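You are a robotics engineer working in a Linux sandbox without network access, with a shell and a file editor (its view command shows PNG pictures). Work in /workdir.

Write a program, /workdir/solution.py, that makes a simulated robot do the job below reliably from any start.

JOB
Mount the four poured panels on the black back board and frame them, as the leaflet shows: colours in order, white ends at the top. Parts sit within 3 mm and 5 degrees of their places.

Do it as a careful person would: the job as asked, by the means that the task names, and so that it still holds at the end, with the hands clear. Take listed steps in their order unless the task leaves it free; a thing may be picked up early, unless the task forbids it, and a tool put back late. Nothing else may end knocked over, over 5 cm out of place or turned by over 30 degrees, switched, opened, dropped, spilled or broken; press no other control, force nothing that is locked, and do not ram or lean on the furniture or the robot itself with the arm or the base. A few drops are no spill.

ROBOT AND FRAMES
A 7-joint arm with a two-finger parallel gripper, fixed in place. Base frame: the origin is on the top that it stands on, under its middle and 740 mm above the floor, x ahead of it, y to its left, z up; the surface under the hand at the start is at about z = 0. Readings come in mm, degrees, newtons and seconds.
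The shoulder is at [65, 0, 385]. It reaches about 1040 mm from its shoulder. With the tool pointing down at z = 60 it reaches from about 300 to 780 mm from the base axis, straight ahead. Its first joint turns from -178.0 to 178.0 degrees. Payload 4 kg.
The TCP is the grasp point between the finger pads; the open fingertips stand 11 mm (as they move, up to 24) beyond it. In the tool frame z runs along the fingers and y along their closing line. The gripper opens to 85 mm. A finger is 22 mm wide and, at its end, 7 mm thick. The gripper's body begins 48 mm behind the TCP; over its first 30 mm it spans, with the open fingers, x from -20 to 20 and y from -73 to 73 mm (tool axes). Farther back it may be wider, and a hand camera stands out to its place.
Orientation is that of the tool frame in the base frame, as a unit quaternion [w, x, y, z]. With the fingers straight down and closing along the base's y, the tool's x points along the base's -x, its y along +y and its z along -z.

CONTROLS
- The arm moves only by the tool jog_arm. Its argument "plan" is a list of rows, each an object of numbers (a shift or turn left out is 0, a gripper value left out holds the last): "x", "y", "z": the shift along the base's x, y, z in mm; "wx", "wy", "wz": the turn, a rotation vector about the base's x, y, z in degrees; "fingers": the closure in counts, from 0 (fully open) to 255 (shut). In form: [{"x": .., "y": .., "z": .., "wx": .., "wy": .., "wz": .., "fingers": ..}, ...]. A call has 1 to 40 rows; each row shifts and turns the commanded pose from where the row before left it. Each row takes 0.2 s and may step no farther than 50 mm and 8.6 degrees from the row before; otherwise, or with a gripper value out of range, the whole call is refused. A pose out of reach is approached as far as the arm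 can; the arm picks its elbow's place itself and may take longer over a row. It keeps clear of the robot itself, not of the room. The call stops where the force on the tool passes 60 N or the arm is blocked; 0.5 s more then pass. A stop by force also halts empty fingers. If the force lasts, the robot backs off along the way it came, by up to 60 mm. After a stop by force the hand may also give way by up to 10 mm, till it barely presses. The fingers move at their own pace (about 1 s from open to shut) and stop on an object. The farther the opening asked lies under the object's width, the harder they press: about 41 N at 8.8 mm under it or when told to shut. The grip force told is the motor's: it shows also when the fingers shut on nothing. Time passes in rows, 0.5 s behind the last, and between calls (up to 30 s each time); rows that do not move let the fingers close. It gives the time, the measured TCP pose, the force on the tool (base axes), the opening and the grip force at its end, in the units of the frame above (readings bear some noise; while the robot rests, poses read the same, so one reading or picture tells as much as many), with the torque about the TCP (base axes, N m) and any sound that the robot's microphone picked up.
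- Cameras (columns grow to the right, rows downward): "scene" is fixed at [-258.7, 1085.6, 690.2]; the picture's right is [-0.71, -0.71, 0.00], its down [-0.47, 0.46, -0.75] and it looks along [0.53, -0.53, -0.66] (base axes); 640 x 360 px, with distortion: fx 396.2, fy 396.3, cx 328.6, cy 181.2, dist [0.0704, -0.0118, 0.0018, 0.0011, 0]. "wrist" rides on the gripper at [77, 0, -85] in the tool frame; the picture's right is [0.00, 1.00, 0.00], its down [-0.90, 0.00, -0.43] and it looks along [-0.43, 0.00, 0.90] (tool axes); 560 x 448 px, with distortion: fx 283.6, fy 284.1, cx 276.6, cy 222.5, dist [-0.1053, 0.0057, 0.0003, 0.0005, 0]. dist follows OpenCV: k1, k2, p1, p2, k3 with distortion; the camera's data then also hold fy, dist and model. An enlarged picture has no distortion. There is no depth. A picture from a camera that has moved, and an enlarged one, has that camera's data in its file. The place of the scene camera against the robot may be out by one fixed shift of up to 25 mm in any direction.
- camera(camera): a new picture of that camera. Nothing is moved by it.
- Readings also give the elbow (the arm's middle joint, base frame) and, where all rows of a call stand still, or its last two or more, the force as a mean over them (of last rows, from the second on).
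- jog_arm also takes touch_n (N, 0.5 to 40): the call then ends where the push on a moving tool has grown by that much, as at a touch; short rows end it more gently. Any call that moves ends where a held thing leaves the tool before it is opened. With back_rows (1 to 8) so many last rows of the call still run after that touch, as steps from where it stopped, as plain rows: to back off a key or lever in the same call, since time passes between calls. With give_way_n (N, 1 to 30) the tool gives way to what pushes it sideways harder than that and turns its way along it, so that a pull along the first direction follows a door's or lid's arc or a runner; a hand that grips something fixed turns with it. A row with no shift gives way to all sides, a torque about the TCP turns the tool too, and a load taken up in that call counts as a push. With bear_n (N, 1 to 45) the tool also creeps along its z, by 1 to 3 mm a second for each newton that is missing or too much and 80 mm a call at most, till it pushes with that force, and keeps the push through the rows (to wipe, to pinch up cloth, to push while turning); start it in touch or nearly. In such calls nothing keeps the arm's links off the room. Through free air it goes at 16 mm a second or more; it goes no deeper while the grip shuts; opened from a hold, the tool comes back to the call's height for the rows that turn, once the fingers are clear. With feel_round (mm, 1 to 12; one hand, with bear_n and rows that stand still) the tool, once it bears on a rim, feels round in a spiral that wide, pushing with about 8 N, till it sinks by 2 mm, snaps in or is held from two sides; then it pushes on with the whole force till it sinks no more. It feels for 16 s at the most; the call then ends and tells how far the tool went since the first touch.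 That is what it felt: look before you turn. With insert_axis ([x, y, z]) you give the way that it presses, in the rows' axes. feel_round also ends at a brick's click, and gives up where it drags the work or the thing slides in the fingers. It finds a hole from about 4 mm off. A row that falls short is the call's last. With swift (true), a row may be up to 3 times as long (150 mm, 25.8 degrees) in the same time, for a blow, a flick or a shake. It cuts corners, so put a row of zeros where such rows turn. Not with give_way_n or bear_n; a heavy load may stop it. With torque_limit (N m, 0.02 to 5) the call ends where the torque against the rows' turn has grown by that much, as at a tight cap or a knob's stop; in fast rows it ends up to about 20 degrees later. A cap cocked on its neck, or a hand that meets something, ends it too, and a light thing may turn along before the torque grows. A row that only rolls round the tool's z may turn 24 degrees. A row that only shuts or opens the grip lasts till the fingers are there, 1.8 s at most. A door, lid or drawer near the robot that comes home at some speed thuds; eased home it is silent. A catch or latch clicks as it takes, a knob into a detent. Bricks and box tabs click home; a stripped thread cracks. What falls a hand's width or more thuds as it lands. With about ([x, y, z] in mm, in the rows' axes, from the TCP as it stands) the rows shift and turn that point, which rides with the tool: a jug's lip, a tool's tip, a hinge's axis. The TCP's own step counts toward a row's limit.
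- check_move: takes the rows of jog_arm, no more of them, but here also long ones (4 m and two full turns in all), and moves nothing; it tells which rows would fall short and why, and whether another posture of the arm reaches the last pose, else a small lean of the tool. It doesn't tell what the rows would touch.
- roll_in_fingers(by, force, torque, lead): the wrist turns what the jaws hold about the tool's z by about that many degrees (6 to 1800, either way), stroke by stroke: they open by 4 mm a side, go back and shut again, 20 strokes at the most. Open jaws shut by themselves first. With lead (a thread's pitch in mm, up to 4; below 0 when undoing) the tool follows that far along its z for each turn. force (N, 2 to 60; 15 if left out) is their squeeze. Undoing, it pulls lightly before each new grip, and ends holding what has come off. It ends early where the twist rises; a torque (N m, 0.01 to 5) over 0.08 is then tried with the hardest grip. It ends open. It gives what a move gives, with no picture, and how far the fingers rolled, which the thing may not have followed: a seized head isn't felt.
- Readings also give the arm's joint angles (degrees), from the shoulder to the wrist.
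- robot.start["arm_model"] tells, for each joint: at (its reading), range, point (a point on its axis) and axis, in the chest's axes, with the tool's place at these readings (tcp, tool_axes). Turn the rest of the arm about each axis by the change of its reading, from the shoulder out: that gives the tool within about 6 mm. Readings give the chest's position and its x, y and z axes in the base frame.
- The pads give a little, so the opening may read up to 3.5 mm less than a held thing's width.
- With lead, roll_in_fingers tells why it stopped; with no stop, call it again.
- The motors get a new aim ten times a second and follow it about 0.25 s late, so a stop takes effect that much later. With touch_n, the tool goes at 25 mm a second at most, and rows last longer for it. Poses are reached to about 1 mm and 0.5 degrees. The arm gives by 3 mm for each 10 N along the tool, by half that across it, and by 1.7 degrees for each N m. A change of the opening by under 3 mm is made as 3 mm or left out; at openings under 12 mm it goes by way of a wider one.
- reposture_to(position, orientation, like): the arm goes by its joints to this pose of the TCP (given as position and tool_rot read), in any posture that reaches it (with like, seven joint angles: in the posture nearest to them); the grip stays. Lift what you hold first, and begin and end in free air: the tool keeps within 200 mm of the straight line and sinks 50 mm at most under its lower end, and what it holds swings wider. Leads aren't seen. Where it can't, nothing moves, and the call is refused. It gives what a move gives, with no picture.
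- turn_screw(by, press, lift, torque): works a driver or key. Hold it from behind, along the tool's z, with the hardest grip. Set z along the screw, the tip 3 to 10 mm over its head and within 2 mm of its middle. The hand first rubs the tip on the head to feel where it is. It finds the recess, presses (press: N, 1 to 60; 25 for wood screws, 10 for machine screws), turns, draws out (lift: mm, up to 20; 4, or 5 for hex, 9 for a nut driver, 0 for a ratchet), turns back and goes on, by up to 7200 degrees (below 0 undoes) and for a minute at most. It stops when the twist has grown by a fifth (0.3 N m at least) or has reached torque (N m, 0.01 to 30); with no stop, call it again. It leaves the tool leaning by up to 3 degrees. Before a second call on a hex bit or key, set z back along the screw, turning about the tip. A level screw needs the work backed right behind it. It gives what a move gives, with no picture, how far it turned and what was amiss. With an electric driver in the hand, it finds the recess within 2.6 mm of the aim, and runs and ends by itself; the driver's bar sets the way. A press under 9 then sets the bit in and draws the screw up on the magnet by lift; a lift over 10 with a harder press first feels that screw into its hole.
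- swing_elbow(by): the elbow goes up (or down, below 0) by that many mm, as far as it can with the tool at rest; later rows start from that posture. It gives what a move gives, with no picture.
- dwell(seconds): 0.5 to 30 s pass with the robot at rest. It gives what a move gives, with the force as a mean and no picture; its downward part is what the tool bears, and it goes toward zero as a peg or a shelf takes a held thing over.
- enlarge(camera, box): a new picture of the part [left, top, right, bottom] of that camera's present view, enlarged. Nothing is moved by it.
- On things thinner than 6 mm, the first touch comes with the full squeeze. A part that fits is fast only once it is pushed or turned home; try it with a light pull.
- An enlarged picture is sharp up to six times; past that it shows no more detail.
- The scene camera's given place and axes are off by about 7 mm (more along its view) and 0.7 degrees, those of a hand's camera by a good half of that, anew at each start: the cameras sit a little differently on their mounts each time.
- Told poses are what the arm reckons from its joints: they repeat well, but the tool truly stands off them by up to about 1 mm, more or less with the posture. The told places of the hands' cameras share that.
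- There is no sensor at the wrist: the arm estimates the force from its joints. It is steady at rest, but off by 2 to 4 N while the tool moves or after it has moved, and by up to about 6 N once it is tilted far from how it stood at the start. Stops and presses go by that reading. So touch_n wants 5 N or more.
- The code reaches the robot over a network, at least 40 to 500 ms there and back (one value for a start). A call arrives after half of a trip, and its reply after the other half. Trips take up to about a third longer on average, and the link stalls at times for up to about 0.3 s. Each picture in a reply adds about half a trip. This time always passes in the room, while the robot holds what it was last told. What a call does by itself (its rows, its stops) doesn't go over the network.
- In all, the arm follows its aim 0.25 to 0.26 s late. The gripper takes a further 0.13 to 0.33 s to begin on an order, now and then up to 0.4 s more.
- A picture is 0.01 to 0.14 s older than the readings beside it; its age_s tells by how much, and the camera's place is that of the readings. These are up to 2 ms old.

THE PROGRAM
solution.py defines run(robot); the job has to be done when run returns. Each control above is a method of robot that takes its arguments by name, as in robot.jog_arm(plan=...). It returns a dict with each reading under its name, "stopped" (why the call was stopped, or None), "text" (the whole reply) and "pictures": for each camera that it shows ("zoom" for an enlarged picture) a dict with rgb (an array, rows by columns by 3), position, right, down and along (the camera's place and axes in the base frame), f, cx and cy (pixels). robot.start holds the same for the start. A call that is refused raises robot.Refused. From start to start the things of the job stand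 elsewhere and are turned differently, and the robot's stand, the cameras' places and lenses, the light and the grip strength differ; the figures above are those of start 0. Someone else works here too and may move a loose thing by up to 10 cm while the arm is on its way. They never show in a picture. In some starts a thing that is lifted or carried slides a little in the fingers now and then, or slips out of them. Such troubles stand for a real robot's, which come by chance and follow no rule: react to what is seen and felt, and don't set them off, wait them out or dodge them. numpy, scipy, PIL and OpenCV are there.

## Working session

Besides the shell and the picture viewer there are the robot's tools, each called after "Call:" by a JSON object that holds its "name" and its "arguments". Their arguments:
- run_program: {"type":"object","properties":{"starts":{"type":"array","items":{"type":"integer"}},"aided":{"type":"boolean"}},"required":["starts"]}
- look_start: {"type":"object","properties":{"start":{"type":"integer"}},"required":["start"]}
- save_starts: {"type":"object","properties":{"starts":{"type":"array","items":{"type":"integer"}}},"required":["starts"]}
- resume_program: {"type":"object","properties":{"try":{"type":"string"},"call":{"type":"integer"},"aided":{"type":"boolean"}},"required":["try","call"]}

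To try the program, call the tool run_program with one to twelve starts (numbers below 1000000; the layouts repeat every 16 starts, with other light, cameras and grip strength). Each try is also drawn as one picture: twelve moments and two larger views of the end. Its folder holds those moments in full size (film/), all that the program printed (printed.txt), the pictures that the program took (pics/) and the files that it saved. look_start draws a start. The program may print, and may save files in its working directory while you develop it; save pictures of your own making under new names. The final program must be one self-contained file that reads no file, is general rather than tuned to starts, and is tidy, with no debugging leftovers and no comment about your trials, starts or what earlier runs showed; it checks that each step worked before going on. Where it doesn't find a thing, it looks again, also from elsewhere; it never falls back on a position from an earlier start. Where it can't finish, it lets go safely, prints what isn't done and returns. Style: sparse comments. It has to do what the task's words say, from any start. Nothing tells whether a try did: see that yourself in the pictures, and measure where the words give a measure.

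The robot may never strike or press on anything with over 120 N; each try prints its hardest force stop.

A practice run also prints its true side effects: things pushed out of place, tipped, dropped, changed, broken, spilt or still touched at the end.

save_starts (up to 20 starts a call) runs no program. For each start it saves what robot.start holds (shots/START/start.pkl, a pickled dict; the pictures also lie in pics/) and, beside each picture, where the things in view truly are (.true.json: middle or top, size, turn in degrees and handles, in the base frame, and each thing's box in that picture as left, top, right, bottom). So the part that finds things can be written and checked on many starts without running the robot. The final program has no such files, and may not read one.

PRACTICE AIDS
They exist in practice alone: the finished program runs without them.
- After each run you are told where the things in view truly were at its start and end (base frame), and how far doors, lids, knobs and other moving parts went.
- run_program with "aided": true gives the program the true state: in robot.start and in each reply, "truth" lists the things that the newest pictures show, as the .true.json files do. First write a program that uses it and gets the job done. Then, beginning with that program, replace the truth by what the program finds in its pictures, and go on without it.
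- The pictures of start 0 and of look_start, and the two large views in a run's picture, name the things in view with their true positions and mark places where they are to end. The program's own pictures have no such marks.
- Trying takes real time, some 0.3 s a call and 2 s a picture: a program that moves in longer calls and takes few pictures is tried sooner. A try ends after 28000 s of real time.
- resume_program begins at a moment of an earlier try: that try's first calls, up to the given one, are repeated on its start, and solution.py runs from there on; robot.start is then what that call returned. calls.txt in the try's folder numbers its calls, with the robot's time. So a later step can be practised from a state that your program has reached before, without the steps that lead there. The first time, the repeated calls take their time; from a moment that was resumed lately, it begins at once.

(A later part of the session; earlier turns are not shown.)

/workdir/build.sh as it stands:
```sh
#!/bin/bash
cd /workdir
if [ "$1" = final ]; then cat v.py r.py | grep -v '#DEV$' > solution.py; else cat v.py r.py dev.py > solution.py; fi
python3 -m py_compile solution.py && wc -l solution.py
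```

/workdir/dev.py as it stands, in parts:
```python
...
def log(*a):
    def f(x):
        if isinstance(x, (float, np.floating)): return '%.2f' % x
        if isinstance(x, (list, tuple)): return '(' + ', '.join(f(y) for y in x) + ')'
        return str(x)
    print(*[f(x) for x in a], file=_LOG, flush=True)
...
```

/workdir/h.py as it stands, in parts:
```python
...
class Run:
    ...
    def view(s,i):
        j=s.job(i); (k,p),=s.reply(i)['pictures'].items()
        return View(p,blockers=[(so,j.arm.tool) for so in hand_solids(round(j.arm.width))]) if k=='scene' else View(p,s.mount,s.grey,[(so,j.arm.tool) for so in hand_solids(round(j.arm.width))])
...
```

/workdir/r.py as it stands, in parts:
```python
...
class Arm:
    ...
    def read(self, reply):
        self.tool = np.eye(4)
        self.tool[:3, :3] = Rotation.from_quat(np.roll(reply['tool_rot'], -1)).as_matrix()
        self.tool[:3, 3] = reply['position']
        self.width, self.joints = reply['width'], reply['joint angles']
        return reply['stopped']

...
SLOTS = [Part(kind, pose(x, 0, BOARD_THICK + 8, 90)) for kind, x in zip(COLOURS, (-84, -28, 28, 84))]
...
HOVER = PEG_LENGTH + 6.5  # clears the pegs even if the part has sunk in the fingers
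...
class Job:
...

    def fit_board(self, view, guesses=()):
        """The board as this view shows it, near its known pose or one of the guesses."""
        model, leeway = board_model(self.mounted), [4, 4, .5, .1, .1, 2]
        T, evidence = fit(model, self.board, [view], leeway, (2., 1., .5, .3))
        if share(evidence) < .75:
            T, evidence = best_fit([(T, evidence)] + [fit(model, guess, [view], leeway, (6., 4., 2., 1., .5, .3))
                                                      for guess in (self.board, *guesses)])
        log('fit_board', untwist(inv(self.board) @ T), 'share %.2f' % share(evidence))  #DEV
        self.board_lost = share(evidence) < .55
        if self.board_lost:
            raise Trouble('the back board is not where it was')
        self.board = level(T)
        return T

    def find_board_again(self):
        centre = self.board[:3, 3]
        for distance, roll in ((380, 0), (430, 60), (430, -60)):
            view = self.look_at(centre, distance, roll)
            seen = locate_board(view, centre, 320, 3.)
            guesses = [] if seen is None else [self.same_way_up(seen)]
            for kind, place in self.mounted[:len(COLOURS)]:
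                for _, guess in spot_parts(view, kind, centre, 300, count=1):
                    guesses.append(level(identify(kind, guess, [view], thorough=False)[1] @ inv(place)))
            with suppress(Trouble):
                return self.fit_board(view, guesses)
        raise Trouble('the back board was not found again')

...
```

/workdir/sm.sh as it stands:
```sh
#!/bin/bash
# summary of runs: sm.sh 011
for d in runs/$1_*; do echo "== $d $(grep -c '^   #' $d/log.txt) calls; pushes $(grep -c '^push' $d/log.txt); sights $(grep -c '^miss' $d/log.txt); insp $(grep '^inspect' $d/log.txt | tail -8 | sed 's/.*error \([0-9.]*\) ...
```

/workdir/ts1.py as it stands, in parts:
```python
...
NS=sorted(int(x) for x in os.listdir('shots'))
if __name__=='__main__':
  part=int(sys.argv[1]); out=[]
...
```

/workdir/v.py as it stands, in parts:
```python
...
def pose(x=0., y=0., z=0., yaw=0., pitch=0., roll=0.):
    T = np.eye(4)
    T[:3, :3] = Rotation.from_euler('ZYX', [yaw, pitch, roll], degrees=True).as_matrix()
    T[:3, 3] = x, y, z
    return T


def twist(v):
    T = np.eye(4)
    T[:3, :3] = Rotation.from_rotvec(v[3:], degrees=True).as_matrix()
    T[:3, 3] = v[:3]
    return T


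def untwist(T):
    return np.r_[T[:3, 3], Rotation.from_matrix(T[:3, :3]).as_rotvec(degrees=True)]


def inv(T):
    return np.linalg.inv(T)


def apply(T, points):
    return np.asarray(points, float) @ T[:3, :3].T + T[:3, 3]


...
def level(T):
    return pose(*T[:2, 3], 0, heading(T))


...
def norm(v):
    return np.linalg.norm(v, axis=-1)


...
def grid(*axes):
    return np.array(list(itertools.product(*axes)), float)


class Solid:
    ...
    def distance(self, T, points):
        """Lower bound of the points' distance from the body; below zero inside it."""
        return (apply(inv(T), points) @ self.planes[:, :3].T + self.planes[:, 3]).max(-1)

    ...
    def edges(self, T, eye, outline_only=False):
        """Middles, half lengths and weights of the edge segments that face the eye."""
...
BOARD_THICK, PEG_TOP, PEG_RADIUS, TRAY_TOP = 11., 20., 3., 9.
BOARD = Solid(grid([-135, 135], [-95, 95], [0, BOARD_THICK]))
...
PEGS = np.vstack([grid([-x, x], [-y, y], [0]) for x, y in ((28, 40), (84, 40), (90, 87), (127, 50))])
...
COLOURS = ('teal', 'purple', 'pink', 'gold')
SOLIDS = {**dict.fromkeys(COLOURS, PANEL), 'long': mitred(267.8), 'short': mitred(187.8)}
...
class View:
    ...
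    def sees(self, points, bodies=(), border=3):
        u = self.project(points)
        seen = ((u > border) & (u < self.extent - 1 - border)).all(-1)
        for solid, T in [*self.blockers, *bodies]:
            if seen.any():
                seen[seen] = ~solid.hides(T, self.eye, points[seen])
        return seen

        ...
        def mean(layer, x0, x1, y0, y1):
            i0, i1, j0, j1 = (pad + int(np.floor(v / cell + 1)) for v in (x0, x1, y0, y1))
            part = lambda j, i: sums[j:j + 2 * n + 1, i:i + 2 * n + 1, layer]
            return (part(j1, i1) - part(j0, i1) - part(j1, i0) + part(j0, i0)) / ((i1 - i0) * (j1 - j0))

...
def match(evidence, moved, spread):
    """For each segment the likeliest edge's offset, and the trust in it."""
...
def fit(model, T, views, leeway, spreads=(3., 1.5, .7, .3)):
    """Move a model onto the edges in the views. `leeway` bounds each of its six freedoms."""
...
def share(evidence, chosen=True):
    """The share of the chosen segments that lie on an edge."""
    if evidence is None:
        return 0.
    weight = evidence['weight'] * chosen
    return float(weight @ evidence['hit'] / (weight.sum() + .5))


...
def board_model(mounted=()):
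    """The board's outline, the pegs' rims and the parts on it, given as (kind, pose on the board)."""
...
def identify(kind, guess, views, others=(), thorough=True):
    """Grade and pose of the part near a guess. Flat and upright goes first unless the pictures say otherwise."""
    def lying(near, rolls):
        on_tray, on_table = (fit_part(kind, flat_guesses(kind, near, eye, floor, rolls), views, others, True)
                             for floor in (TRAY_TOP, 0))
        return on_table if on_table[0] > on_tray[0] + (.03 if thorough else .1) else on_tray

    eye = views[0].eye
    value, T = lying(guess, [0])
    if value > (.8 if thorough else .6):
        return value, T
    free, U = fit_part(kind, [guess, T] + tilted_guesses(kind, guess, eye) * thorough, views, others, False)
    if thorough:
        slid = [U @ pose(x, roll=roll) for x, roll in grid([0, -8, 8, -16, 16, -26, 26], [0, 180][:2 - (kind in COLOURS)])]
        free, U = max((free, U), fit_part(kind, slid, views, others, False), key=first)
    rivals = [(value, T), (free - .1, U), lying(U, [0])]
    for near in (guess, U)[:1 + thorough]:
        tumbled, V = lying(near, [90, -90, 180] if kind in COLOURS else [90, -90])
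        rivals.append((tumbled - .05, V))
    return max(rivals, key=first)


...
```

View /workdir/t1.png

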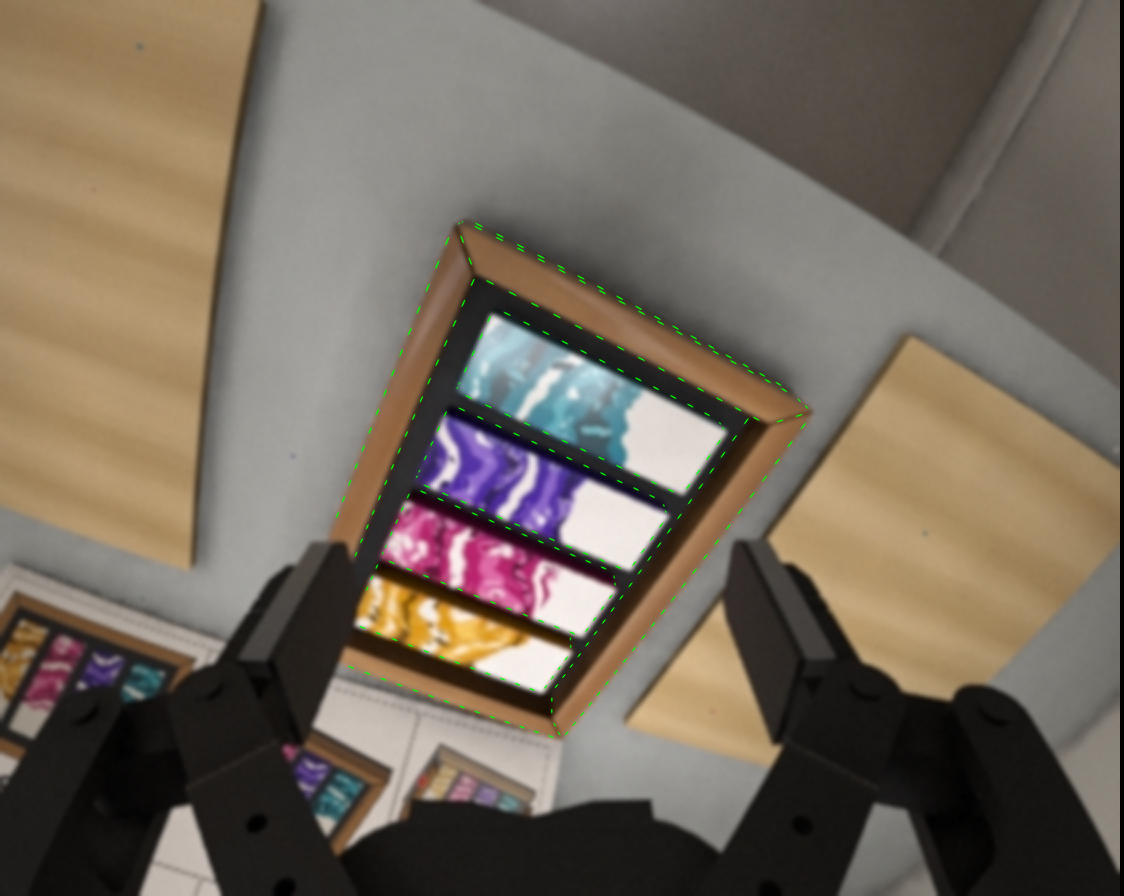

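```bash
cd /workdir; cat > tv15.py <<'E'
from h import *
import glob
def board_model2(mounted=(), under=.1, parts=.2):
    turn = np.radians(np.arange(0, 360, 45))
    ring = np.c_[np.cos(turn), np.sin(turn), 0 * turn]
    rims = (PEGS[:, None] + ring * PEG_RADIUS + [0, 0, PEG_TOP - 1]).reshape(-1, 3)
    tangents = np.tile(ring[:, [1, 0, 2]] * [-.5, .5, 0], (len(PEGS), 1))
    def model(view, T):
        bodies = [(SOLIDS[kind], T @ place) for kind, place in mounted]
        mid, half, weight = BOARD.edges(T, view.eye, outline_only=True)
        for kind, place in mounted:
            weight = np.where(SOLIDS[kind].distance(place, mid) < 12, under * weight, weight)
        groups = [(mid, half, weight, bodies), (rims, tangents, np.full(len(rims), .6), bodies)]
        for i, (kind, place) in enumerate(mounted):
            mid, half, weight = SOLIDS[kind].edges(T @ place, view.eye, outline_only=True)
            groups.append((apply(place, mid), half @ place[:3, :3].T, parts * weight, bodies[:i] + bodies[i + 1:]))
        seen = np.concatenate([view.sees(apply(T, group[0]), group[3]) for group in groups])
        return [np.concatenate([group[k] for group in groups])[seen] for k in range(3)]
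    return model
if __name__=='__main__':
  out=[]
  for d in sorted(glob.glob('runs/02[12]_*')+glob.glob('runs/035_*')):
    r=Run(d[5:]); k=-1; B=r.board; last=None; rec={}
    for l in r.log.split('\n'):
        if l.startswith('====='): k+=1
        m=re.match(r'\s+#(\d+) camera wrist',l)
        if m: last=int(m[1])
        if l.startswith('fit_board'):
            v=[float(x) for x in l[l.index('[')+1:l.index(']')].split()]; B=level(B@twist(np.array(v)))
        if l.startswith('push 6') and k<8: rec.setdefault(k,[]).append((last,B))
    for k in (5,6,7):
        if k not in rec: continue
        i,B=rec[k][0]; v=r.view(i); s=SLOTS[k]
        v.blockers.append((SOLIDS[s.kind],B@s.pose@pose(z=HOVER)))
        res=[]
        for m in (board_model(SLOTS[:k]),board_model2(SLOTS[:k],.1),board_model2(SLOTS[:k],0)):
            T,e=fit(m,B,[v],[4,4,.5,.1,.1,2],(2.,1.,.5,.3)); res.append((T,share(e)))
        dd=[untwist(inv(res[0][0]@s.pose)@T@s.pose)[:3] for T,_ in res[1:]]
        out.append((k,len(rec[k]),d[5:],dd[0],dd[1],[x[1] for x in res]))
  for o in out:
    if o[1]>1 or norm(o[3][:2])>.45: print(o[0],o[1],o[2],o[3].round(2),o[4].round(2),np.round(o[5],2))
  for k in (5,6,7):
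    a=np.array([o[3] for o in out if o[0]==k and o[1]==1]); print(k,len(a),a.mean(0).round(2),a.std(0).round(2))
E
python3 tv15.py
```

```text
7 2 021_start48 [0.3  0.11 0.15] [0.42 0.17 0.22] [0.91 0.91 0.93]
7 1 022_start56 [0.74 0.28 0.33] [0.8  0.3  0.37] [0.79 0.86 0.9 ]
7 2 022_start62 [ 0. -0.  0.] [ 0. -0.  0.] [0.82 0.82 0.82]
7 4 035_start101 [ 0. -0.  0.] [ 0. -0.  0.] [0.81 0.81 0.81]
7 1 035_start104 [0.63 0.19 0.24] [0.7  0.23 0.3 ] [0.85 0.89 0.93]
7 1 035_start105 [0.95 0.22 0.2 ] [0.99 0.24 0.24] [0.79 0.84 0.89]
7 3 035_start96 [0.88 0.11 0.06] [1.   0.15 0.1 ] [0.81 0.79 0.84]
7 1 035_start97 [1.22 0.14 0.12] [1.24 0.15 0.14] [0.79 0.88 0.93]
7 2 035_start99 [-0.  0. -0.] [-0.  0. -0.] [0.82 0.82 0.82]
5 24 [-0.  0. -0.] [0. 0. 0.]
6 24 [-0. -0. -0.] [0. 0. 0.]
7 19 [0.19 0.06 0.07] [0.38 0.09 0.11]
```

```bash
cd /workdir; python3 - <<'E'
s=open('v.py').read()
def rep(a,b):
    global s
    assert s.count(a)==1,(a,s.count(a))
    s=s.replace(a,b)
rep('''        mid, half, weight = BOARD.edges(T, view.eye, outline_only=True)
        groups =''','''        mid, half, weight = BOARD.edges(T, view.eye, outline_only=True)
        for kind, place in mounted:  # under a rail, the board's edge is easily taken for the rail's
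            weight = weight * (SOLIDS[kind].distance(place, mid) > BOARD_THICK + 1)
        groups =''')
rep('''        slid = [U @ pose(x, roll=roll) for x, roll in grid([0, -8, 8, -16, 16, -26, 26], [0, 180][:2 - (kind in COLOURS)])]
''','''        rolls = [0] if kind in COLOURS else [0, 180]
        slid = [U @ pose(x, roll=roll) for x, roll in grid([0, -8, 8, -16, 16, -26, 26], rolls)]
''')
open('v.py','w').write(s)
s=open('r.py').read()
rep('''            with suppress(Trouble):
                self.fit_board(view)
''','''            view.blockers.append((SOLIDS[kind], T))
            with suppress(Trouble):
                self.fit_board(view)
''')
open('r.py','w').write(s)
E
./build.sh
cat > chk.py <<'E'
# chk.py NNN : judge tries from the text of a run (paste not needed: reads runs/NNN_*/ truth if there is one)
import sys,glob,os
for d in sorted(glob.glob('runs/%s_*'%sys.argv[1])): print(d,os.listdir(d))
E
python3 chk.py 035 | head -2; head -c 600 runs/035_start96/printed.txt; ls runs/035_start96/film | head -20
```

```text
1712 solution.py
runs/035_start100 ['log.txt', 'film', 'calls.txt', 'solution.py', 'rec.pkl', 'printed.txt', 'pics', 'film.png']
runs/035_start101 ['log.txt', 'film', 'calls.txt', 'solution.py', 'rec.pkl', 'printed.txt', 'pics', 'film.png']
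All four panels are mounted and framed.
00_0s.png
01_11s.png
02_36s.png
03_71s.png
04_89s.png
05_116s.png
06_143s.png
07_174s.png
08_214s.png
09_278s.png
10_333s.png
11_390s.png
```

Call:
{"name": "run_program", "arguments": {"starts": [114,118,119,122,123,124,126,127,128,133]}}

```text
start 114: the program ran to its end; ended at 416 s after 304 calls; force stops 0; side effects: none; picture: runs/036_start114/film.png
truly, at the start (base frame, mm): black back board middle [495.0, 123.0, 10.0], turned 134.0 degrees; long oak rail middle [802.0, -83.0, 20.0], turned -136.0 degrees; long oak rail middle [684.0, -48.0, 20.0], turned -135.0 degrees; short oak rail middle [723.0, -86.0, 20.0], turned 45.0 degrees; short oak rail middle [646.0, -10.0, 20.0], turned -135.0 degrees; teal poured panel middle [187.0, 373.0, 17.0], turned 165.0 degrees; purple poured panel middle [455.0, 356.0, 17.0], turned -64.0 degrees; pink poured panel middle [324.0, 477.0, 17.0], turned -32.0 degrees; gold poured panel middle [310.0, 262.0, 17.0], turned 59.0 degrees; panel board middle [300.0, 336.0, 5.0], turned 135.0 degrees; clean stir stick middle [-46.0, 323.0, 99.0], turned 36.0 degrees; clean stir stick middle [-50.0, 365.0, 99.0], turned 156.0 degrees; stick pot middle [-60.0, 343.0, 65.0], turned -135.0 degrees; clean stir stick middle [-85.0, 341.0, 99.0], turned -87.0 degrees; gold bottle lid middle [75.0, 642.0, 38.0], turned to 0.0 degrees (shut 0.0, open 150.0); gold bottle cap middle [67.0, 649.0, 38.0], turned -133.0 degrees
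truly, at the end (base frame, mm): black back board middle [495.0, 122.0, 10.0], turned 134.0 degrees; long oak rail middle [432.0, 61.0, 22.0], turned -46.0 degrees; long oak rail middle [557.0, 182.0, 22.0], turned 134.0 degrees; short oak rail middle [407.0, 213.0, 22.0], turned -136.0 degrees; short oak rail middle [583.0, 30.0, 22.0], turned 44.0 degrees; teal poured panel middle [553.0, 61.0, 19.0], turned 134.0 degrees; purple poured panel middle [514.0, 102.0, 19.0], turned 134.0 degrees; pink poured panel middle [476.0, 141.0, 19.0], turned 134.0 degrees; gold poured panel middle [437.0, 182.0, 19.0], turned 134.0 degrees; picture leaflet middle [356.0, -171.0, 133.0], turned 139.0 degrees; panel board middle [300.0, 336.0, 5.0], turned 135.0 degrees; rail board middle [704.0, -67.0, 5.0], turned 135.0 degrees
truly, parts that move: gold bottle lid turns from 0 (shut) to 150 (open) degrees: 0 at the start, 0 to 0 on the way, 0 at the end; medium pump slides from 0 (shut) to 18 (open) mm: -0 at the start, -0 to -0 on the way, -0 at the end
All four panels are mounted and framed.

start 118: the program ran to its end; ended at 449 s after 305 calls; force stops 0; side effects: none; picture: runs/036_start118/film.png
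truly, at the start (base frame, mm): black back board middle [492.0, 202.0, 10.0], turned -148.0 degrees; long oak rail middle [805.0, -27.0, 20.0], turned -151.0 degrees; long oak rail middle [671.0, 35.0, 20.0], turned -132.0 degrees; short oak rail middle [711.0, -1.0, 20.0], turned 48.0 degrees; short oak rail middle [631.0, 72.0, 20.0], turned -132.0 degrees; teal poured panel middle [166.0, 391.0, 17.0], turned -14.0 degrees; purple poured panel middle [445.0, 422.0, 17.0], turned -33.0 degrees; pink poured panel middle [312.0, 548.0, 17.0], turned -22.0 degrees; gold poured panel middle [292.0, 317.0, 17.0], turned 141.0 degrees; panel board middle [304.0, 410.0, 5.0], turned 141.0 degrees
truly, at the end (base frame, mm): black back board middle [493.0, 203.0, 10.0], turned -148.0 degrees; long oak rail middle [446.0, 276.0, 22.0], turned -148.0 degrees; long oak rail middle [539.0, 129.0, 22.0], turned 32.0 degrees; short oak rail middle [385.0, 136.0, 22.0], turned -58.0 degrees; short oak rail middle [600.0, 271.0, 22.0], turned 122.0 degrees; teal poured panel middle [564.0, 247.0, 19.0], turned -148.0 degrees; purple poured panel middle [517.0, 218.0, 19.0], turned -148.0 degrees; pink poured panel middle [469.0, 188.0, 19.0], turned -148.0 degrees; gold poured panel middle [422.0, 158.0, 19.0], turned -148.0 degrees; picture leaflet middle [367.0, -113.0, 133.0], turned 146.0 degrees; rail board middle [691.0, 17.0, 5.0], turned 138.0 degrees; panel board middle [304.0, 410.0, 5.0], turned 141.0 degrees
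truly, parts that move: medium pump slides from 0 (shut) to 18 (open) mm: -0 at the start, -0 to -0 on the way, -0 at the end; gold bottle lid turns from 0 (shut) to 150 (open) degrees: 0 at the start, 0 to 0 on the way, 0 at the end; berry bottle lid turns from 0 (shut) to 150 (open) degrees: 0 at the start, 0 to 0 on the way, 0 at the end; violet bottle lid turns from 0 (shut) to 150 (open) degrees: 0 at the start, 0 to 0 on the way, 0 at the end
All four panels are mounted and framed.

start 119: the program ran to its end; ended at 377 s after 285 calls; force stops 0; side effects: none; picture: runs/036_start119/film.png
truly, at the start (base frame, mm): black back board middle [310.0, 470.0, 10.0], turned 180.0 degrees; long oak rail middle [671.0, 493.0, 20.0], turned -91.0 degrees; long oak rail middle [563.0, 496.0, 20.0], turned -91.0 degrees; short oak rail middle [621.0, 532.0, 20.0], turned -102.0 degrees; short oak rail middle [509.0, 497.0, 20.0], turned -91.0 degrees; teal poured panel middle [-73.0, 408.0, 17.0], turned -3.0 degrees; purple poured panel middle [94.0, 570.0, 17.0], turned -117.0 degrees; pink poured panel middle [-89.0, 568.0, 17.0], turned -22.0 degrees; gold poured panel middle [75.0, 420.0, 17.0], turned 180.0 degrees; panel board middle [25.0, 500.0, 5.0], turned 180.0 degrees; clean stir stick middle [-211.0, 246.0, 99.0], turned 80.0 degrees
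truly, at the end (base frame, mm): black back board middle [310.0, 470.0, 10.0], turned -180.0 degrees; long oak rail middle [311.0, 556.0, 22.0], turned 180.0 degrees; long oak rail middle [310.0, 382.0, 22.0], turned 0.0 degrees; short oak rail middle [184.0, 469.0, 22.0], turned -90.0 degrees; short oak rail middle [437.0, 469.0, 22.0], turned 90.0 degrees; teal poured panel middle [394.0, 469.0, 19.0], turned 180.0 degrees; purple poured panel middle [338.0, 470.0, 19.0], turned 180.0 degrees; pink poured panel middle [283.0, 470.0, 19.0], turned -180.0 degrees; gold poured panel middle [227.0, 469.0, 19.0], turned -180.0 degrees; picture leaflet middle [432.0, 207.0, 133.0], turned 177.0 degrees; panel board middle [25.0, 500.0, 5.0], turned 180.0 degrees; rail board middle [590.0, 495.0, 5.0], turned 179.0 degrees
truly, parts that move: medium pump slides from 0 (shut) to 18 (open) mm: -0 at the start, -0 to -0 on the way, -0 at the end; gold bottle lid turns from 0 (shut) to 150 (open) degrees: 0 at the start, 0 to 0 on the way, 0 at the end; berry bottle lid turns from 0 (shut) to 150 (open) degrees: 0 at the start, 0 to 0 on the way, 0 at the end; teal bottle lid turns from 0 (shut) to 150 (open) degrees: 0 at the start, 0 to 0 on the way, 0 at the end
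All four panels are mounted and framed.

start 122: the program ran to its end; ended at 471 s after 346 calls; force stops 0; side effects: none; picture: runs/036_start122/film.png
truly, at the start (base frame, mm): black back board middle [504.0, 290.0, 10.0], turned 159.0 degrees; long oak rail middle [543.0, -76.0, 20.0], turned -167.0 degrees; long oak rail middle [480.0, 39.0, 20.0], turned -179.0 degrees; short oak rail middle [493.0, -15.0, 20.0], turned 1.0 degrees; short oak rail middle [479.0, 93.0, 20.0], turned -179.0 degrees; teal poured panel middle [420.0, 625.0, 17.0], turned -90.0 degrees; purple poured panel middle [631.0, 506.0, 17.0], turned 3.0 degrees; pink poured panel middle [581.0, 660.0, 17.0], turned 125.0 degrees; gold poured panel middle [420.0, 525.0, 17.0], turned 90.0 degrees; rail board middle [480.0, 12.0, 5.0], turned 91.0 degrees
truly, at the end (base frame, mm): black back board middle [505.0, 289.0, 10.0], turned 159.0 degrees; long oak rail middle [537.0, 371.0, 22.0], turned 159.0 degrees; long oak rail middle [474.0, 208.0, 22.0], turned -21.0 degrees; short oak rail middle [387.0, 335.0, 22.0], turned -111.0 degrees; short oak rail middle [624.0, 244.0, 22.0], turned 69.0 degrees; teal poured panel middle [583.0, 259.0, 19.0], turned 159.0 degrees; purple poured panel middle [532.0, 279.0, 19.0], turned 159.0 degrees; pink poured panel middle [479.0, 300.0, 19.0], turned 159.0 degrees; gold poured panel middle [427.0, 319.0, 19.0], turned 159.0 degrees; picture leaflet middle [205.0, 398.0, 133.0], turned 88.0 degrees; rail board middle [480.0, 12.0, 5.0], turned 91.0 degrees; panel board middle [500.0, 575.0, 5.0], turned 90.0 degrees
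truly, parts that move: gold bottle lid turns from 0 (shut) to 150 (open) degrees: 0 at the start, 0 to 0 on the way, 0 at the end; berry bottle lid turns from 0 (shut) to 150 (open) degrees: 0 at the start, 0 to 0 on the way, 0 at the end
All four panels are mounted and framed.

start 123: the program ran to its end; ended at 483 s after 303 calls; force stops 0; side effects: none; picture: runs/036_start123/film.png
truly, at the start (base frame, mm): black back board middle [444.0, 294.0, 10.0], turned 93.0 degrees; long oak rail middle [449.0, -76.0, 20.0], turned 178.0 degrees; long oak rail middle [485.0, 31.0, 20.0], turned -171.0 degrees; short oak rail middle [450.0, -22.0, 20.0], turned -2.0 degrees; short oak rail middle [453.0, 86.0, 20.0], turned 178.0 degrees; teal poured panel middle [361.0, 640.0, 17.0], turned 85.0 degrees; purple poured panel middle [585.0, 513.0, 17.0], turned 178.0 degrees; pink poured panel middle [530.0, 686.0, 17.0], turned -88.0 degrees; gold poured panel middle [376.0, 496.0, 17.0], turned -98.0 degrees; picture leaflet middle [139.0, 414.0, 133.0], turned 97.0 degrees; panel board middle [450.0, 575.0, 5.0], turned 90.0 degrees
truly, at the end (base frame, mm): black back board middle [444.0, 292.0, 10.0], turned 93.0 degrees; long oak rail middle [357.0, 288.0, 22.0], turned -87.0 degrees; long oak rail middle [531.0, 297.0, 22.0], turned 93.0 degrees; short oak rail middle [450.0, 165.0, 22.0], turned 2.0 degrees; short oak rail middle [437.0, 419.0, 22.0], turned -177.0 degrees; teal poured panel middle [447.0, 209.0, 19.0], turned 93.0 degrees; purple poured panel middle [445.0, 264.0, 19.0], turned 93.0 degrees; pink poured panel middle [443.0, 320.0, 19.0], turned 93.0 degrees; gold poured panel middle [439.0, 376.0,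 19.0], turned 93.0 degrees; picture leaflet middle [137.0, 424.0, 133.0], turned 97.0 degrees; panel board middle [450.0, 575.0, 5.0], turned 90.0 degrees; rail board middle [451.0, 5.0, 5.0], turned 88.0 degrees
truly, parts that move: gold bottle lid turns from 0 (shut) to 150 (open) degrees: 0 at the start, 0 to 0 on the way, 0 at the end; berry bottle lid turns from 0 (shut) to 150 (open) degrees: 0 at the start, 0 to 0 on the way, 0 at the end; violet bottle lid turns from 0 (shut) to 150 (open) degrees: 0 at the start, 0 to 0 on the way, 0 at the end
All four panels are mounted and framed.

start 124: the program ran to its end; ended at 664 s after 419 calls; force stops 0; side effects: none; picture: runs/036_start124/film.png
truly, at the start (base frame, mm): black back board middle [370.0, 340.0, 10.0], turned 90.0 degrees; long oak rail middle [424.0, -22.0, 20.0], turned 5.0 degrees; long oak rail middle [404.0, 95.0, 20.0], turned -180.0 degrees; short oak rail middle [404.0, 41.0, 20.0], turned 0.0 degrees; short oak rail middle [445.0, 135.0, 20.0], turned 0.0 degrees; teal poured panel middle [302.0, 673.0, 17.0], turned -85.0 degrees; purple poured panel middle [538.0, 585.0, 17.0], turned 7.0 degrees; pink poured panel middle [489.0, 719.0, 17.0], turned 109.0 degrees; gold poured panel middle [326.0, 571.0, 17.0], turned -161.0 degrees; rail board middle [404.0, 68.0, 5.0], turned 90.0 degrees
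truly, at the end (base frame, mm): black back board middle [370.0, 339.0, 10.0], turned 90.0 degrees; long oak rail middle [458.0, 339.0, 22.0], turned 90.0 degrees; long oak rail middle [283.0, 338.0, 22.0], turned -90.0 degrees; short oak rail middle [371.0, 211.0, 22.0], turned 0.0 degrees; short oak rail middle [371.0, 466.0, 22.0], turned -180.0 degrees; teal poured panel middle [370.0, 255.0, 19.0], turned 90.0 degrees; purple poured panel middle [370.0, 310.0, 19.0], turned 90.0 degrees; pink poured panel middle [370.0, 366.0, 19.0], turned 90.0 degrees; gold poured panel middle [370.0, 422.0, 19.0], turned 90.0 degrees; picture leaflet middle [93.0, 378.0, 133.0], turned 92.0 degrees; panel board middle [386.0, 630.0, 5.0], turned 95.0 degrees; rail board middle [404.0, 68.0, 5.0], turned 90.0 degrees
truly, parts that move: gold bottle lid turns from 0 (shut) to 150 (open) degrees: 0 at the start, 0 to 0 on the way, 0 at the end; berry bottle lid turns from 0 (shut) to 150 (open) degrees: 0 at the start, 0 to 0 on the way, 0 at the end; violet bottle lid turns from 0 (shut) to 150 (open) degrees: 0 at the start, 0 to 0 on the way, 0 at the end
All four panels are mounted and framed.

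start 126: the program ran to its end; ended at 450 s after 270 calls; force stops 0; side effects: none; picture: runs/036_start126/film.png
truly, at the start (base frame, mm): black back board middle [518.0, 161.0, 10.0], turned -159.0 degrees; long oak rail middle [761.0, -124.0, 20.0], turned -135.0 degrees; long oak rail middle [684.0, -48.0, 20.0], turned -135.0 degrees; short oak rail middle [701.0, -120.0, 20.0], turned 48.0 degrees; short oak rail middle [677.0, 56.0, 20.0], turned 58.0 degrees; teal poured panel middle [191.0, 314.0, 17.0], turned -48.0 degrees; purple poured panel middle [417.0, 342.0, 17.0], turned -39.0 degrees; pink poured panel middle [329.0, 477.0, 17.0], turned 132.0 degrees; gold poured panel middle [265.0, 221.0, 17.0], turned 135.0 degrees; picture leaflet middle [376.0, -131.0, 133.0], turned 134.0 degrees; rail board middle [704.0, -67.0, 5.0], turned 135.0 degrees
truly, at the end (base frame, mm): black back board middle [518.0, 162.0, 10.0], turned -159.0 degrees; long oak rail middle [487.0, 243.0, 22.0], turned -159.0 degrees; long oak rail middle [549.0, 80.0, 22.0], turned 21.0 degrees; short oak rail middle [399.0, 117.0, 22.0], turned -69.0 degrees; short oak rail middle [637.0, 206.0, 22.0], turned 111.0 degrees; teal poured panel middle [596.0, 191.0, 19.0], turned -159.0 degrees; purple poured panel middle [544.0, 171.0, 19.0], turned -159.0 degrees; pink poured panel middle [492.0, 152.0, 19.0], turned -159.0 degrees; gold poured panel middle [439.0, 132.0, 19.0], turned -159.0 degrees; picture leaflet middle [376.0, -131.0, 133.0], turned 134.0 degrees; rail board middle [704.0, -67.0, 5.0], turned 135.0 degrees; panel board middle [283.0, 331.0, 5.0], turned 132.0 degrees
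truly, parts that move: medium pump slides from 0 (shut) to 18 (open) mm: -0 at the start, -0 to -0 on the way, -0 at the end; gold bottle lid turns from 0 (shut) to 150 (open) degrees: 0 at the start, 0 to 0 on the way, 0 at the end; berry bottle lid turns from 0 (shut) to 150 (open) degrees: 0 at the start, 0 to 0 on the way, 0 at the end
All four panels are mounted and framed.

start 127: the program ran to its end; ended at 441 s after 308 calls; force stops 0; side effects: none; picture: runs/036_start127/film.png
truly, at the start (base frame, mm): black back board middle [395.0, 277.0, 10.0], turned 179.0 degrees; long oak rail middle [400.0, -76.0, 20.0], turned 180.0 degrees; long oak rail middle [400.0, 32.0, 20.0], turned 180.0 degrees; short oak rail middle [400.0, -22.0, 20.0], turned 0.0 degrees; short oak rail middle [363.0, 111.0, 20.0], turned 19.0 degrees; teal poured panel middle [309.0, 602.0, 17.0], turned -84.0 degrees; purple poured panel middle [540.0, 529.0, 17.0], turned -4.0 degrees; pink poured panel middle [468.0, 652.0, 17.0], turned 83.0 degrees; gold poured panel middle [298.0, 478.0, 17.0], turned -91.0 degrees; picture leaflet middle [104.0, 379.0, 133.0], turned 90.0 degrees; panel board middle [394.0, 561.0, 5.0], turned 96.0 degrees; clean stir stick middle [146.0, 811.0, 99.0], turned -10.0 degrees; pump collar middle [0.0, 835.0, 199.0], turned 180.0 degrees; clean stir stick middle [174.0, 843.0, 99.0], turned 111.0 degrees; clean stir stick middle [131.0, 851.0, 99.0], turned -132.0 degrees; stick pot middle [150.0, 835.0, 65.0], turned 180.0 degrees
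truly, at the end (base frame, mm): black back board middle [396.0, 277.0, 10.0], turned 179.0 degrees; long oak rail middle [398.0, 363.0, 22.0], turned 179.0 degrees; long oak rail middle [395.0, 190.0, 22.0], turned -1.0 degrees; short oak rail middle [270.0, 278.0, 22.0], turned -91.0 degrees; short oak rail middle [524.0, 275.0, 22.0], turned 89.0 degrees; teal poured panel middle [480.0, 276.0, 19.0], turned 179.0 degrees; purple poured panel middle [425.0, 276.0, 19.0], turned 180.0 degrees; pink poured panel middle [369.0, 277.0, 19.0], turned 179.0 degrees; gold poured panel middle [313.0, 278.0, 19.0], turned 179.0 degrees; picture leaflet middle [104.0, 379.0, 133.0], turned 90.0 degrees; rail board middle [400.0, 5.0, 5.0], turned 90.0 degrees; panel board middle [394.0, 561.0, 5.0], turned 96.0 degrees
truly, parts that move: gold bottle lid turns from 0 (shut) to 150 (open) degrees: 0 at the start, 0 to 0 on the way, 0 at the end; violet bottle lid turns from 0 (shut) to 150 (open) degrees: 0 at the start, 0 to 0 on the way, 0 at the end
All four panels are mounted and framed.

start 128: the program ran to its end; ended at 438 s after 317 calls; force stops 0; side effects: none; picture: runs/036_start128/film.png
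truly, at the start (base frame, mm): black back board middle [287.0, 504.0, 10.0], turned -82.0 degrees; long oak rail middle [664.0, 516.0, 20.0], turned -79.0 degrees; long oak rail middle [558.0, 495.0, 20.0], turned -79.0 degrees; short oak rail middle [611.0, 506.0, 20.0], turned 101.0 degrees; short oak rail middle [482.0, 507.0, 20.0], turned -61.0 degrees; teal poured panel middle [-25.0, 420.0, 17.0], turned 0.0 degrees; purple poured panel middle [89.0, 650.0, 17.0], turned 69.0 degrees; pink poured panel middle [-69.0, 635.0, 17.0], turned 131.0 degrees; gold poured panel middle [54.0, 427.0, 17.0], turned 10.0 degrees; panel board middle [25.0, 500.0, 5.0], turned 180.0 degrees; clean stir stick middle [-211.0, 246.0, 99.0], turned 80.0 degrees; clean stir stick middle [-243.0, 273.0, 99.0], turned -159.0 degrees; clean stir stick middle [-251.0, 231.0, 99.0], turned -42.0 degrees; stick pot middle [-235.0, 250.0, 65.0], turned -90.0 degrees
truly, at the end (base frame, mm): black back board middle [286.0, 506.0, 10.0], turned -82.0 degrees; long oak rail middle [200.0, 494.0, 22.0], turned -82.0 degrees; long oak rail middle [373.0, 519.0, 22.0], turned 98.0 degrees; short oak rail middle [304.0, 381.0, 22.0], turned 8.0 degrees; short oak rail middle [269.0, 632.0, 22.0], turned -172.0 degrees; teal poured panel middle [275.0, 589.0, 19.0], turned -82.0 degrees; purple poured panel middle [283.0, 534.0, 19.0], turned -82.0 degrees; pink poured panel middle [290.0, 479.0, 19.0], turned -82.0 degrees; gold poured panel middle [298.0, 423.0, 19.0], turned -82.0 degrees; picture leaflet middle [406.0, 177.0, 133.0], turned 172.0 degrees; rail board middle [584.0, 500.0, 5.0], turned -169.0 degrees; panel board middle [25.0, 500.0, 5.0], turned 180.0 degrees
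truly, parts that move: medium pump slides from 0 (shut) to 18 (open) mm: -0 at the start, -0 to -0 on the way, -0 at the end; gold bottle lid turns from 0 (shut) to 150 (open) degrees: 0 at the start, 0 to 0 on the way, 0 at the end; berry bottle lid turns from 0 (shut) to 150 (open) degrees: 0 at the start, 0 to 0 on the way, 0 at the end
All four panels are mounted and framed.

start 133: the program ran to its end; ended at 436 s after 325 calls; force stops 0; side effects: none; picture: runs/036_start133/film.png
truly, at the start (base frame, mm): black back board middle [474.0, 213.0, 10.0], turned -2.0 degrees; long oak rail middle [500.0, -126.0, 20.0], turned 180.0 degrees; long oak rail middle [500.0, -18.0, 20.0], turned 180.0 degrees; short oak rail middle [500.0, -72.0, 20.0], turned 0.0 degrees; short oak rail middle [500.0, 58.0, 20.0], turned 9.0 degrees; teal poured panel middle [411.0, 567.0, 17.0], turned -85.0 degrees; purple poured panel middle [651.0, 464.0, 17.0], turned -161.0 degrees; pink poured panel middle [556.0, 596.0, 17.0], turned 70.0 degrees; gold poured panel middle [411.0, 405.0, 17.0], turned -32.0 degrees; rail board middle [500.0, -45.0, 5.0], turned 90.0 degrees
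truly, at the end (base frame, mm): black back board middle [475.0, 213.0, 10.0], turned -2.0 degrees; long oak rail middle [478.0, 300.0, 22.0], turned 178.0 degrees; long oak rail middle [472.0, 126.0, 22.0], turned -2.0 degrees; short oak rail middle [349.0, 218.0, 22.0], turned -92.0 degrees; short oak rail middle [602.0, 208.0, 22.0], turned 88.0 degrees; teal poured panel middle [559.0, 209.0, 19.0], turned 178.0 degrees; purple poured panel middle [504.0, 212.0, 19.0], turned 178.0 degrees; pink poured panel middle [447.0, 214.0, 19.0], turned 178.0 degrees; gold poured panel middle [391.0, 216.0, 19.0], turned 178.0 degrees; picture leaflet middle [196.0, 311.0, 133.0], turned 93.0 degrees; rail board middle [500.0, -45.0, 5.0], turned 90.0 degrees; panel board middle [495.0, 524.0, 5.0], turned 95.0 degrees
truly, parts that move: violet bottle lid turns from 0 (shut) to 150 (open) degrees: 0 at the start, 0 to 0 on the way, 0 at the end; teal bottle lid turns from 0 (shut) to 150 (open) degrees: 0 at the start, 0 to 0 on the way, 0 at the end
All four panels are mounted and framed.
```

```bash
cd /workdir; ./sm.sh 036; grep '^leaflet' runs/036_start123/log.txt; grep '^   #.* jog' runs/036_start123/log.txt | sed 's/{[^}]*}//' | awk '{print}' | python3 -c "
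import sys,re
for l in sys.stdin:
    m=re.search(r'F \[(.*?)\]',l); f=[float(x) for x in m[1].split(',')]
    if max(map(abs,f[:2]))>4.6: print(l[:140].rstrip())
" | head
```

```text
== runs/036_start114 304 calls; pushes 8; sights 22; insp 1.6 0.9 0.6 0.9 1.8 1.5 1.7 2.0 
   teal: TROUBLE stopped in row 19: the held thing left the tool; the commanded pose is now the measured one
== runs/036_start118 305 calls; pushes 16; sights 30; insp 0.5 0.7 0.6 1.1 1.9 2.0 2.3 2.7 
   long: push 6 height 9.3
   long: push 9 height 9.2
   long: push 6 height 9.8
   long: push 9 height 9.0
   long: push 6 height 10.9
   long: push 9 height 11.0
   short: push 6 height 8.3
   short: push 6 height 13.7
== runs/036_start119 285 calls; pushes 9; sights 25; insp 1.5 0.8 0.5 0.9 1.8 1.4 1.6 2.1 
   short: push 6 height 8.7
== runs/036_start122 346 calls; pushes 8; sights 29; insp 1.4 0.4 0.6 1.3 1.6 1.5 1.2 1.1 
   long: TROUBLE the part has been moved
== runs/036_start123 303 calls; pushes 8; sights 20; insp 1.5 0.6 1.0 0.8 3.0 1.6 2.2 1.2 
   pink: TROUBLE stopped in row 17: the arm was blocked (forearm on something outside); the commanded pose is now the measured one
== runs/036_start124 419 calls; pushes 12; sights 23; insp 0.5 0.7 0.5 0.4 2.8 2.1 2.3 2.7 
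   teal: TROUBLE stopped in row 20: the held thing left the tool; the commanded pose is now the measured one
   pink: TROUBLE stopped in row 9: the held thing left the tool; the commanded pose is now the measured one
   pink: push 6 height 8.9
   gold: push 6 height 8.9
   gold: push 9 height 8.7
   gold: push 6 height 8.7
   long: TROUBLE stopped in row 5: the held thing left the tool; the commanded pose is now the measured one
   long: TROUBLE stopped in row 5: the held thing left the tool; the commanded pose is now the measured one
   short: TROUBLE the back board is not where it was
== runs/036_start126 270 calls; pushes 9; sights 21; insp 0.4 0.5 0.4 0.6 0.9 1.9 2.3 1.8 
   short: push 6 height 8.9
== runs/036_start127 308 calls; pushes 9; sights 19; insp 1.5 0.6 0.6 0.9 0.7 1.7 1.3 0.9 
   teal: push 6 height 8.1
   short: TROUBLE the part has been moved
== runs/036_start128 317 calls; pushes 9; sights 21; insp 0.4 0.7 0.7 0.6 1.8 2.6 1.4 2.6 
   short: TROUBLE stopped in row 10: the held thing left the tool; the commanded pose is now the measured one
   short: push 6 height 7.3
== runs/036_start133 325 calls; pushes 9; sights 14; insp 1.9 0.4 0.7 0.7 1.6 0.9 3.7 2.4 
   pink: TROUBLE the part has been moved
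   short: push 6 height 7.7
leaflet 0.26 stayed 0.00 best 0.00 [230.98 417.3 ] 6.00
leaflet 0.26 stayed 0.00 best 0.00 [222.77 419.22] 6.00
leaflet 0.27 stayed 0.27 best 0.26 [222.77 428.22] 6.00
leaflet 0.26 stayed 0.00 best 0.00 [225.14 423.27] 6.00
leaflet 0.27 stayed 0.27 best 0.26 [225.14 432.27] 6.00
leaflet 0.27 stayed 0.27 best 0.27 [225.14 432.27] 6.00
leaflet 0.20 stayed 0.20 best 0.27 [228.03 432.08] 8.00
leaflet 0.27 stayed 0.27 best 0.27 [225.   423.42] 6.00
leaflet 0.26 stayed 0.26 best 0.27 [224.88 431.7 ] 6.00
leaflet 0.25 stayed 0.25 best 0.27 [221.88 442.7 ] 6.00
leaflet 0.28 stayed 0.27 best 0.27 [221.89 442.43] 6.00
leaflet 0.26 stayed 0.26 best 0.28 [224.55 444.69] 7.00
leaflet 0.26 stayed 0.26 best 0.28 [221.9  441.71] 6.00
leaflet 0.27 stayed 0.26 best 0.28 [224.34 444.57] 7.00
leaflet 0.27 stayed 0.26 best 0.28 [224.25 444.87] 7.00
```

```bash
cd /workdir; n=$(grep -n 'TROUBLE' runs/036_start123/log.txt | head -1 | cut -d: -f1); sed -n "$((n-14)),$((n+14))p" runs/036_start123/log.txt | grep -v '^stock' | cut -c1-190; grep -h 'was blocked' runs/0[123]*/log.txt | grep TROUBLE | sort | uniq -c; grep -l 'was blocked' runs/0[123]*/log.txt; ls runs/036_start123/film
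```

```text
at grasp [ 0.3  -0.21  0.42 -0.2  -0.14 -0.28]
   #88 camera wrist
hover [ 0.21 -0.23  0.83  0.    0.09  0.13] share 0.89
   #89 jog 1  t 149.40 [513.4, 685.0, 37.6] F [-1.3, -0.7, 1.8] w 42.00 42.50 J [87, 93, 61, 42, -19, 36, -69] Ez 356  
   #90 jog 5  t 151.20 [513.9, 684.0, 67.2] F [-1.6, -0.2, -2.2] w 42.00 42.60 J [88, 90, 61, 44, -21, 36, -65] Ez 378  
   #91 camera wrist
hold 0.85 steady 0.85 sunk 0.86  [ 0.14  0.99 -0.24  0.    0.02 -0.84]
spot cost 14 [450.35 557.64  17.  ] -14.95 bend 64 roll -91 wrist [202.73 618.9  234.41]
travel (0.00, 0.00, (0, 1), 0, 0)
   #92 jog 7  t 154.50 [432.9, 561.0, 71.0] F [-1.3, -0.7, 0.0] w 42.00 42.90 J [100, 89, 66, 59, -22, 53, -85] Ez 384  
   #93 camera wrist
hold 0.88 steady 0.85 sunk 0.84 kept 0.80  [ 0.  0.  0. -0.  0.  0.]
   #94 jog 6 {'touch_n': 8} t 157.00 [432.0, 566.0, 56.4] F [-0.2, -1.9, -0.9] w 42.00 42.50 J [100, 91, 66, 57, -24, 53, -86] Ez 370  {'the forearm leant on something, up to 20 N': ''}
   #95 jog 17 {'touch_n': 6} t 161.30 [429.4, 582.2, 50.7] F [-0.6, -0.1, -3.1] w 42.00 42.50 J [99, 91, 66, 55, -24, 52, -89] Ez 366 stopped in row 17: the arm was blocked (forearm on somet
TROUBLE stopped in row 17: the arm was blocked (forearm on something outside); the commanded pose is now the measured one
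   #96 jog 1  t 162.30 [429.4, 582.6, 50.9] F [-0.6, -0.1, -3.0] w 42.00 42.10 J [99, 91, 66, 55, -24, 52, -89] Ez 367  {'the forearm leant on something, up to 35 N': '', 'hardest press of b
   #97 camera wrist
hold 0.93 steady 0.89 sunk 0.86 kept 0.85  [-0.  0.  0.  0.  0.  0.]
   #98 jog 3  t 164.20 [428.4, 576.8, 59.8] F [0.7, -1.6, -1.4] w 42.00 42.80 J [100, 90, 66, 57, -23, 52, -87] Ez 373  {'the forearm leant on something, up to 34 N': '', 'hardest press of b
spot cost 5 [450.35 557.64  17.  ] -14.95 bend 63 roll -91 wrist [203.39 618.1  234.7 ]
travel (0.00, 0.00, (0, 1), 0, 0)
   #99 jog 2  t 166.10 [433.4, 560.6, 71.0] F [0.1, -1.5, -1.9] w 42.00 43.50 J [100, 89, 66, 59, -22, 53, -85] Ez 383  {'hardest press of base, trunk or arm so far': '71 N', 'stops so far':
   #100 camera wrist
hold 0.88 steady 0.84 sunk 0.84 kept 0.80  [ 0.  0.  0.  0.  0. -0.]
   #101 jog 5 {'touch_n': 8} t 168.40 [432.7, 564.1, 56.6] F [0.1, -0.6, 0.3] w 42.00 42.00 J [100, 90, 66, 57, -22, 53, -87] Ez 372  {'the forearm leant on something, up to 15 N': '', 'hard
   #102 jog 18 {'touch_n': 6} t 173.40 [429.3, 581.3, 49.3] F [-1.1, -2.8, -1.6] w 42.00 42.50 J [99, 91, 65, 55, -23, 52, -89] Ez 367 stopped in row 18: the arm was blocked (forearm on some
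   #103 jog 1  t 174.40 [429.4, 581.8, 49.5] F [-0.7, -2.7, -1.8] w 42.00 42.40 J [99, 91, 65, 55, -23, 52, -89] Ez 368  {'the forearm leant on something, up to 34 N': '', 'hardest press of 
   #104 camera wrist
hold 0.93 steady 0.89 sunk 0.84 kept 0.85  [ 0. -0.  0.  0.  0. -0.]
      1 TROUBLE stopped in row 10: the arm was blocked (upper arm on something outside); the commanded pose is now the measured one
      1 TROUBLE stopped in row 13: the arm was blocked (upper arm on something outside); the commanded pose is now the measured one
      1 TROUBLE stopped in row 17: the arm was blocked (forearm on something outside); the commanded pose is now the measured one
      1 TROUBLE stopped in row 5: the arm was blocked (arm near the robot's body); the commanded pose is now the measured one
      1 TROUBLE stopped in row 8: the arm was blocked (upper arm on something outside); the commanded pose is now the measured one
      1 TROUBLE stopped in row 9: the arm was blocked (arm near the robot's body); the commanded pose is now the measured one
      1 TROUBLE stopped in row 9: the arm was blocked (upper arm on something outside); the commanded pose is now the measured one
runs/013_start15/log.txt
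runs/015_start7/log.txt
runs/020_start32/log.txt
runs/036_start123/log.txt
00_0s.png
01_13s.png
02_54s.png
03_81s.png
04_102s.png
05_133s.png
06_184s.png
07_218s.png
08_269s.png
09_325s.png
10_436s.png
11_483s.png
```

```bash
cd /workdir; grep -l 'leant on' runs/0[123]*/log.txt | tr '\n' ' '; echo; grep -h -o "'[a-z ]* leant on[^']*'" runs/02[1-9]*/log.txt runs/03*/log.txt | sort | uniq -c; sed -n '/#7[5-9] jog\|#8[0-9] jog/p' runs/036_start123/log.txt | cut -c1-140; grep -n 'swing_elbow' *.py | head -5; cat dev.py
```

```text
runs/013_start15/log.txt runs/015_start2/log.txt runs/015_start7/log.txt runs/036_start123/log.txt 
      1 'the forearm leant on something, up to 15 N'
      1 'the forearm leant on something, up to 20 N'
      1 'the forearm leant on something, up to 27 N'
      1 'the forearm leant on something, up to 29 N'
      2 'the forearm leant on something, up to 33 N'
      2 'the forearm leant on something, up to 34 N'
      1 'the forearm leant on something, up to 35 N'
      1 'the forearm leant on something, up to 67 N'
      1 'the forearm leant on something, up to 69 N'
      1 'the forearm leant on something, up to 71 N'
   #76 jog 4  t 129.50 [375.6, 300.6, 191.6] F [-1.8, 1.7, -1.2] w 85.10 0.20 J [56, 33, 19, 106, -16, 43, 15] Ez 733  
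   #78 jog 10  t 133.10 [486.5, 625.3, 193.4] F [-1.0, 1.8, -2.7] w 84.70 0.10 J [60, 62, 16, 43, -16, 60, 7] Ez 575  
   #82 jog 11  t 140.30 [514.0, 684.1, 120.3] F [0.0, -0.9, -1.7] w 84.70 0.00 J [88, 84, 60, 48, -19, 36, -62] Ez 420  
   #83 jog 1  t 141.90 [514.0, 684.2, 121.0] F [-0.6, -0.5, -1.7] w 66.00 0.20 J [88, 84, 60, 48, -19, 36, -62] Ez 421  
   #85 jog 4  t 144.10 [512.5, 684.0, 60.1] F [-0.9, -0.5, -1.1] w 66.00 0.10 J [88, 90, 60, 45, -19, 35, -67] Ez 374  
   #87 jog 6 {'touch_n': 8} t 146.60 [513.9, 684.4, 36.4] F [-0.7, 0.8, -2.4] w 66.00 0.00 J [87, 93, 61, 42, -19, 36, -69] Ez 356  
   #89 jog 1  t 149.40 [513.4, 685.0, 37.6] F [-1.3, -0.7, 1.8] w 42.00 42.50 J [87, 93, 61, 42, -19, 36, -69] Ez 356  


# ---- dev only
import pickle, traceback, time as _time
np.set_printoptions(precision=2, suppress=True, linewidth=200)
_LOG = None
def log(*a):
    def f(x):
        if isinstance(x, (float, np.floating)): return '%.2f' % x
        if isinstance(x, (list, tuple)): return '(' + ', '.join(f(y) for y in x) + ')'
        return str(x)
    print(*[f(x) for x in a], file=_LOG, flush=True)
class _Rec:
    def __init__(s, robot):
        s._r = robot; s.start = robot.start; s.Refused = robot.Refused; s.calls = [('start', {}, s._strip(robot.start))]; s.t = _time.process_time()
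    def _strip(s, r):
        r = dict(r); r.pop('text', None)
        if r.get('pictures'): r['pictures'] = {k: dict(p, rgb=cv2.imencode('.png', np.asarray(p['rgb']))[1]) for k, p in r['pictures'].items()}
        return r
    def __getattr__(s, name):
        def call(**k):
            r = getattr(s._r, name)(**k); s.calls.append((name, k, s._strip(r)))
            if 'position' in r and name != 'check_move':
                extra = {a: b for a, b in r.items() if a not in ('stopped', 'text', 'clock', 'position', 'tool_rot', 'force', 'ft_torque', 'width', 'grasp_force', 'joint angles', 'elbow', "joints allow a turn about the tool's z of", 'chest position', 'chest axes', 'truth', 'pictures', 'mean force')}
                log('   #%d' % (len(s.calls) - 1), name[:3], len(k.get('plan', [])), {a: b for a, b in k.items() if a != 'plan'} or '', 't', r['clock'], str(r['position']), 'F', str(r['force']), 'w', r['width'], r['grasp_force'], 'J', str([int(x) for x in r['joint angles']]), 'Ez', int(r['elbow'][2]), (r['stopped'] or '')[:90], extra or '')
            else: log('   #%d' % (len(s.calls) - 1), name, k.get('box', k.get('camera')))
            return r
        return call
_run = run
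def run(robot):
    global _LOG
    _LOG = open('log.txt', 'w'); rec = _Rec(robot)
    try: _run(rec)
    except Exception:
        log(traceback.format_exc()); print(traceback.format_exc()[-600:])
    finally:
        log('cpu', _time.process_time() - rec.t); pickle.dump(rec.calls, open('rec.pkl', 'wb'))
```

```bash
cd /workdir; cat > t.py <<'E'
from h import *
r=Run('036_start123')
print(r.calls[95][2]['text'][:1500])
print([k for k in r.calls[102][2]])
import pickle; L=pickle.load(open('truthL.pkl','rb')); print(type(L), L[11] if 11 in L else '')
E
python3 t.py | cut -c1-1500
```

```text
Traceback (most recent call last):
  File "/workdir/t.py", line 3, in <module>
    print(r.calls[95][2]['text'][:1500])
          ~~~~~~~~~~~~~~^^^^^^^^
KeyError: 'text'
```

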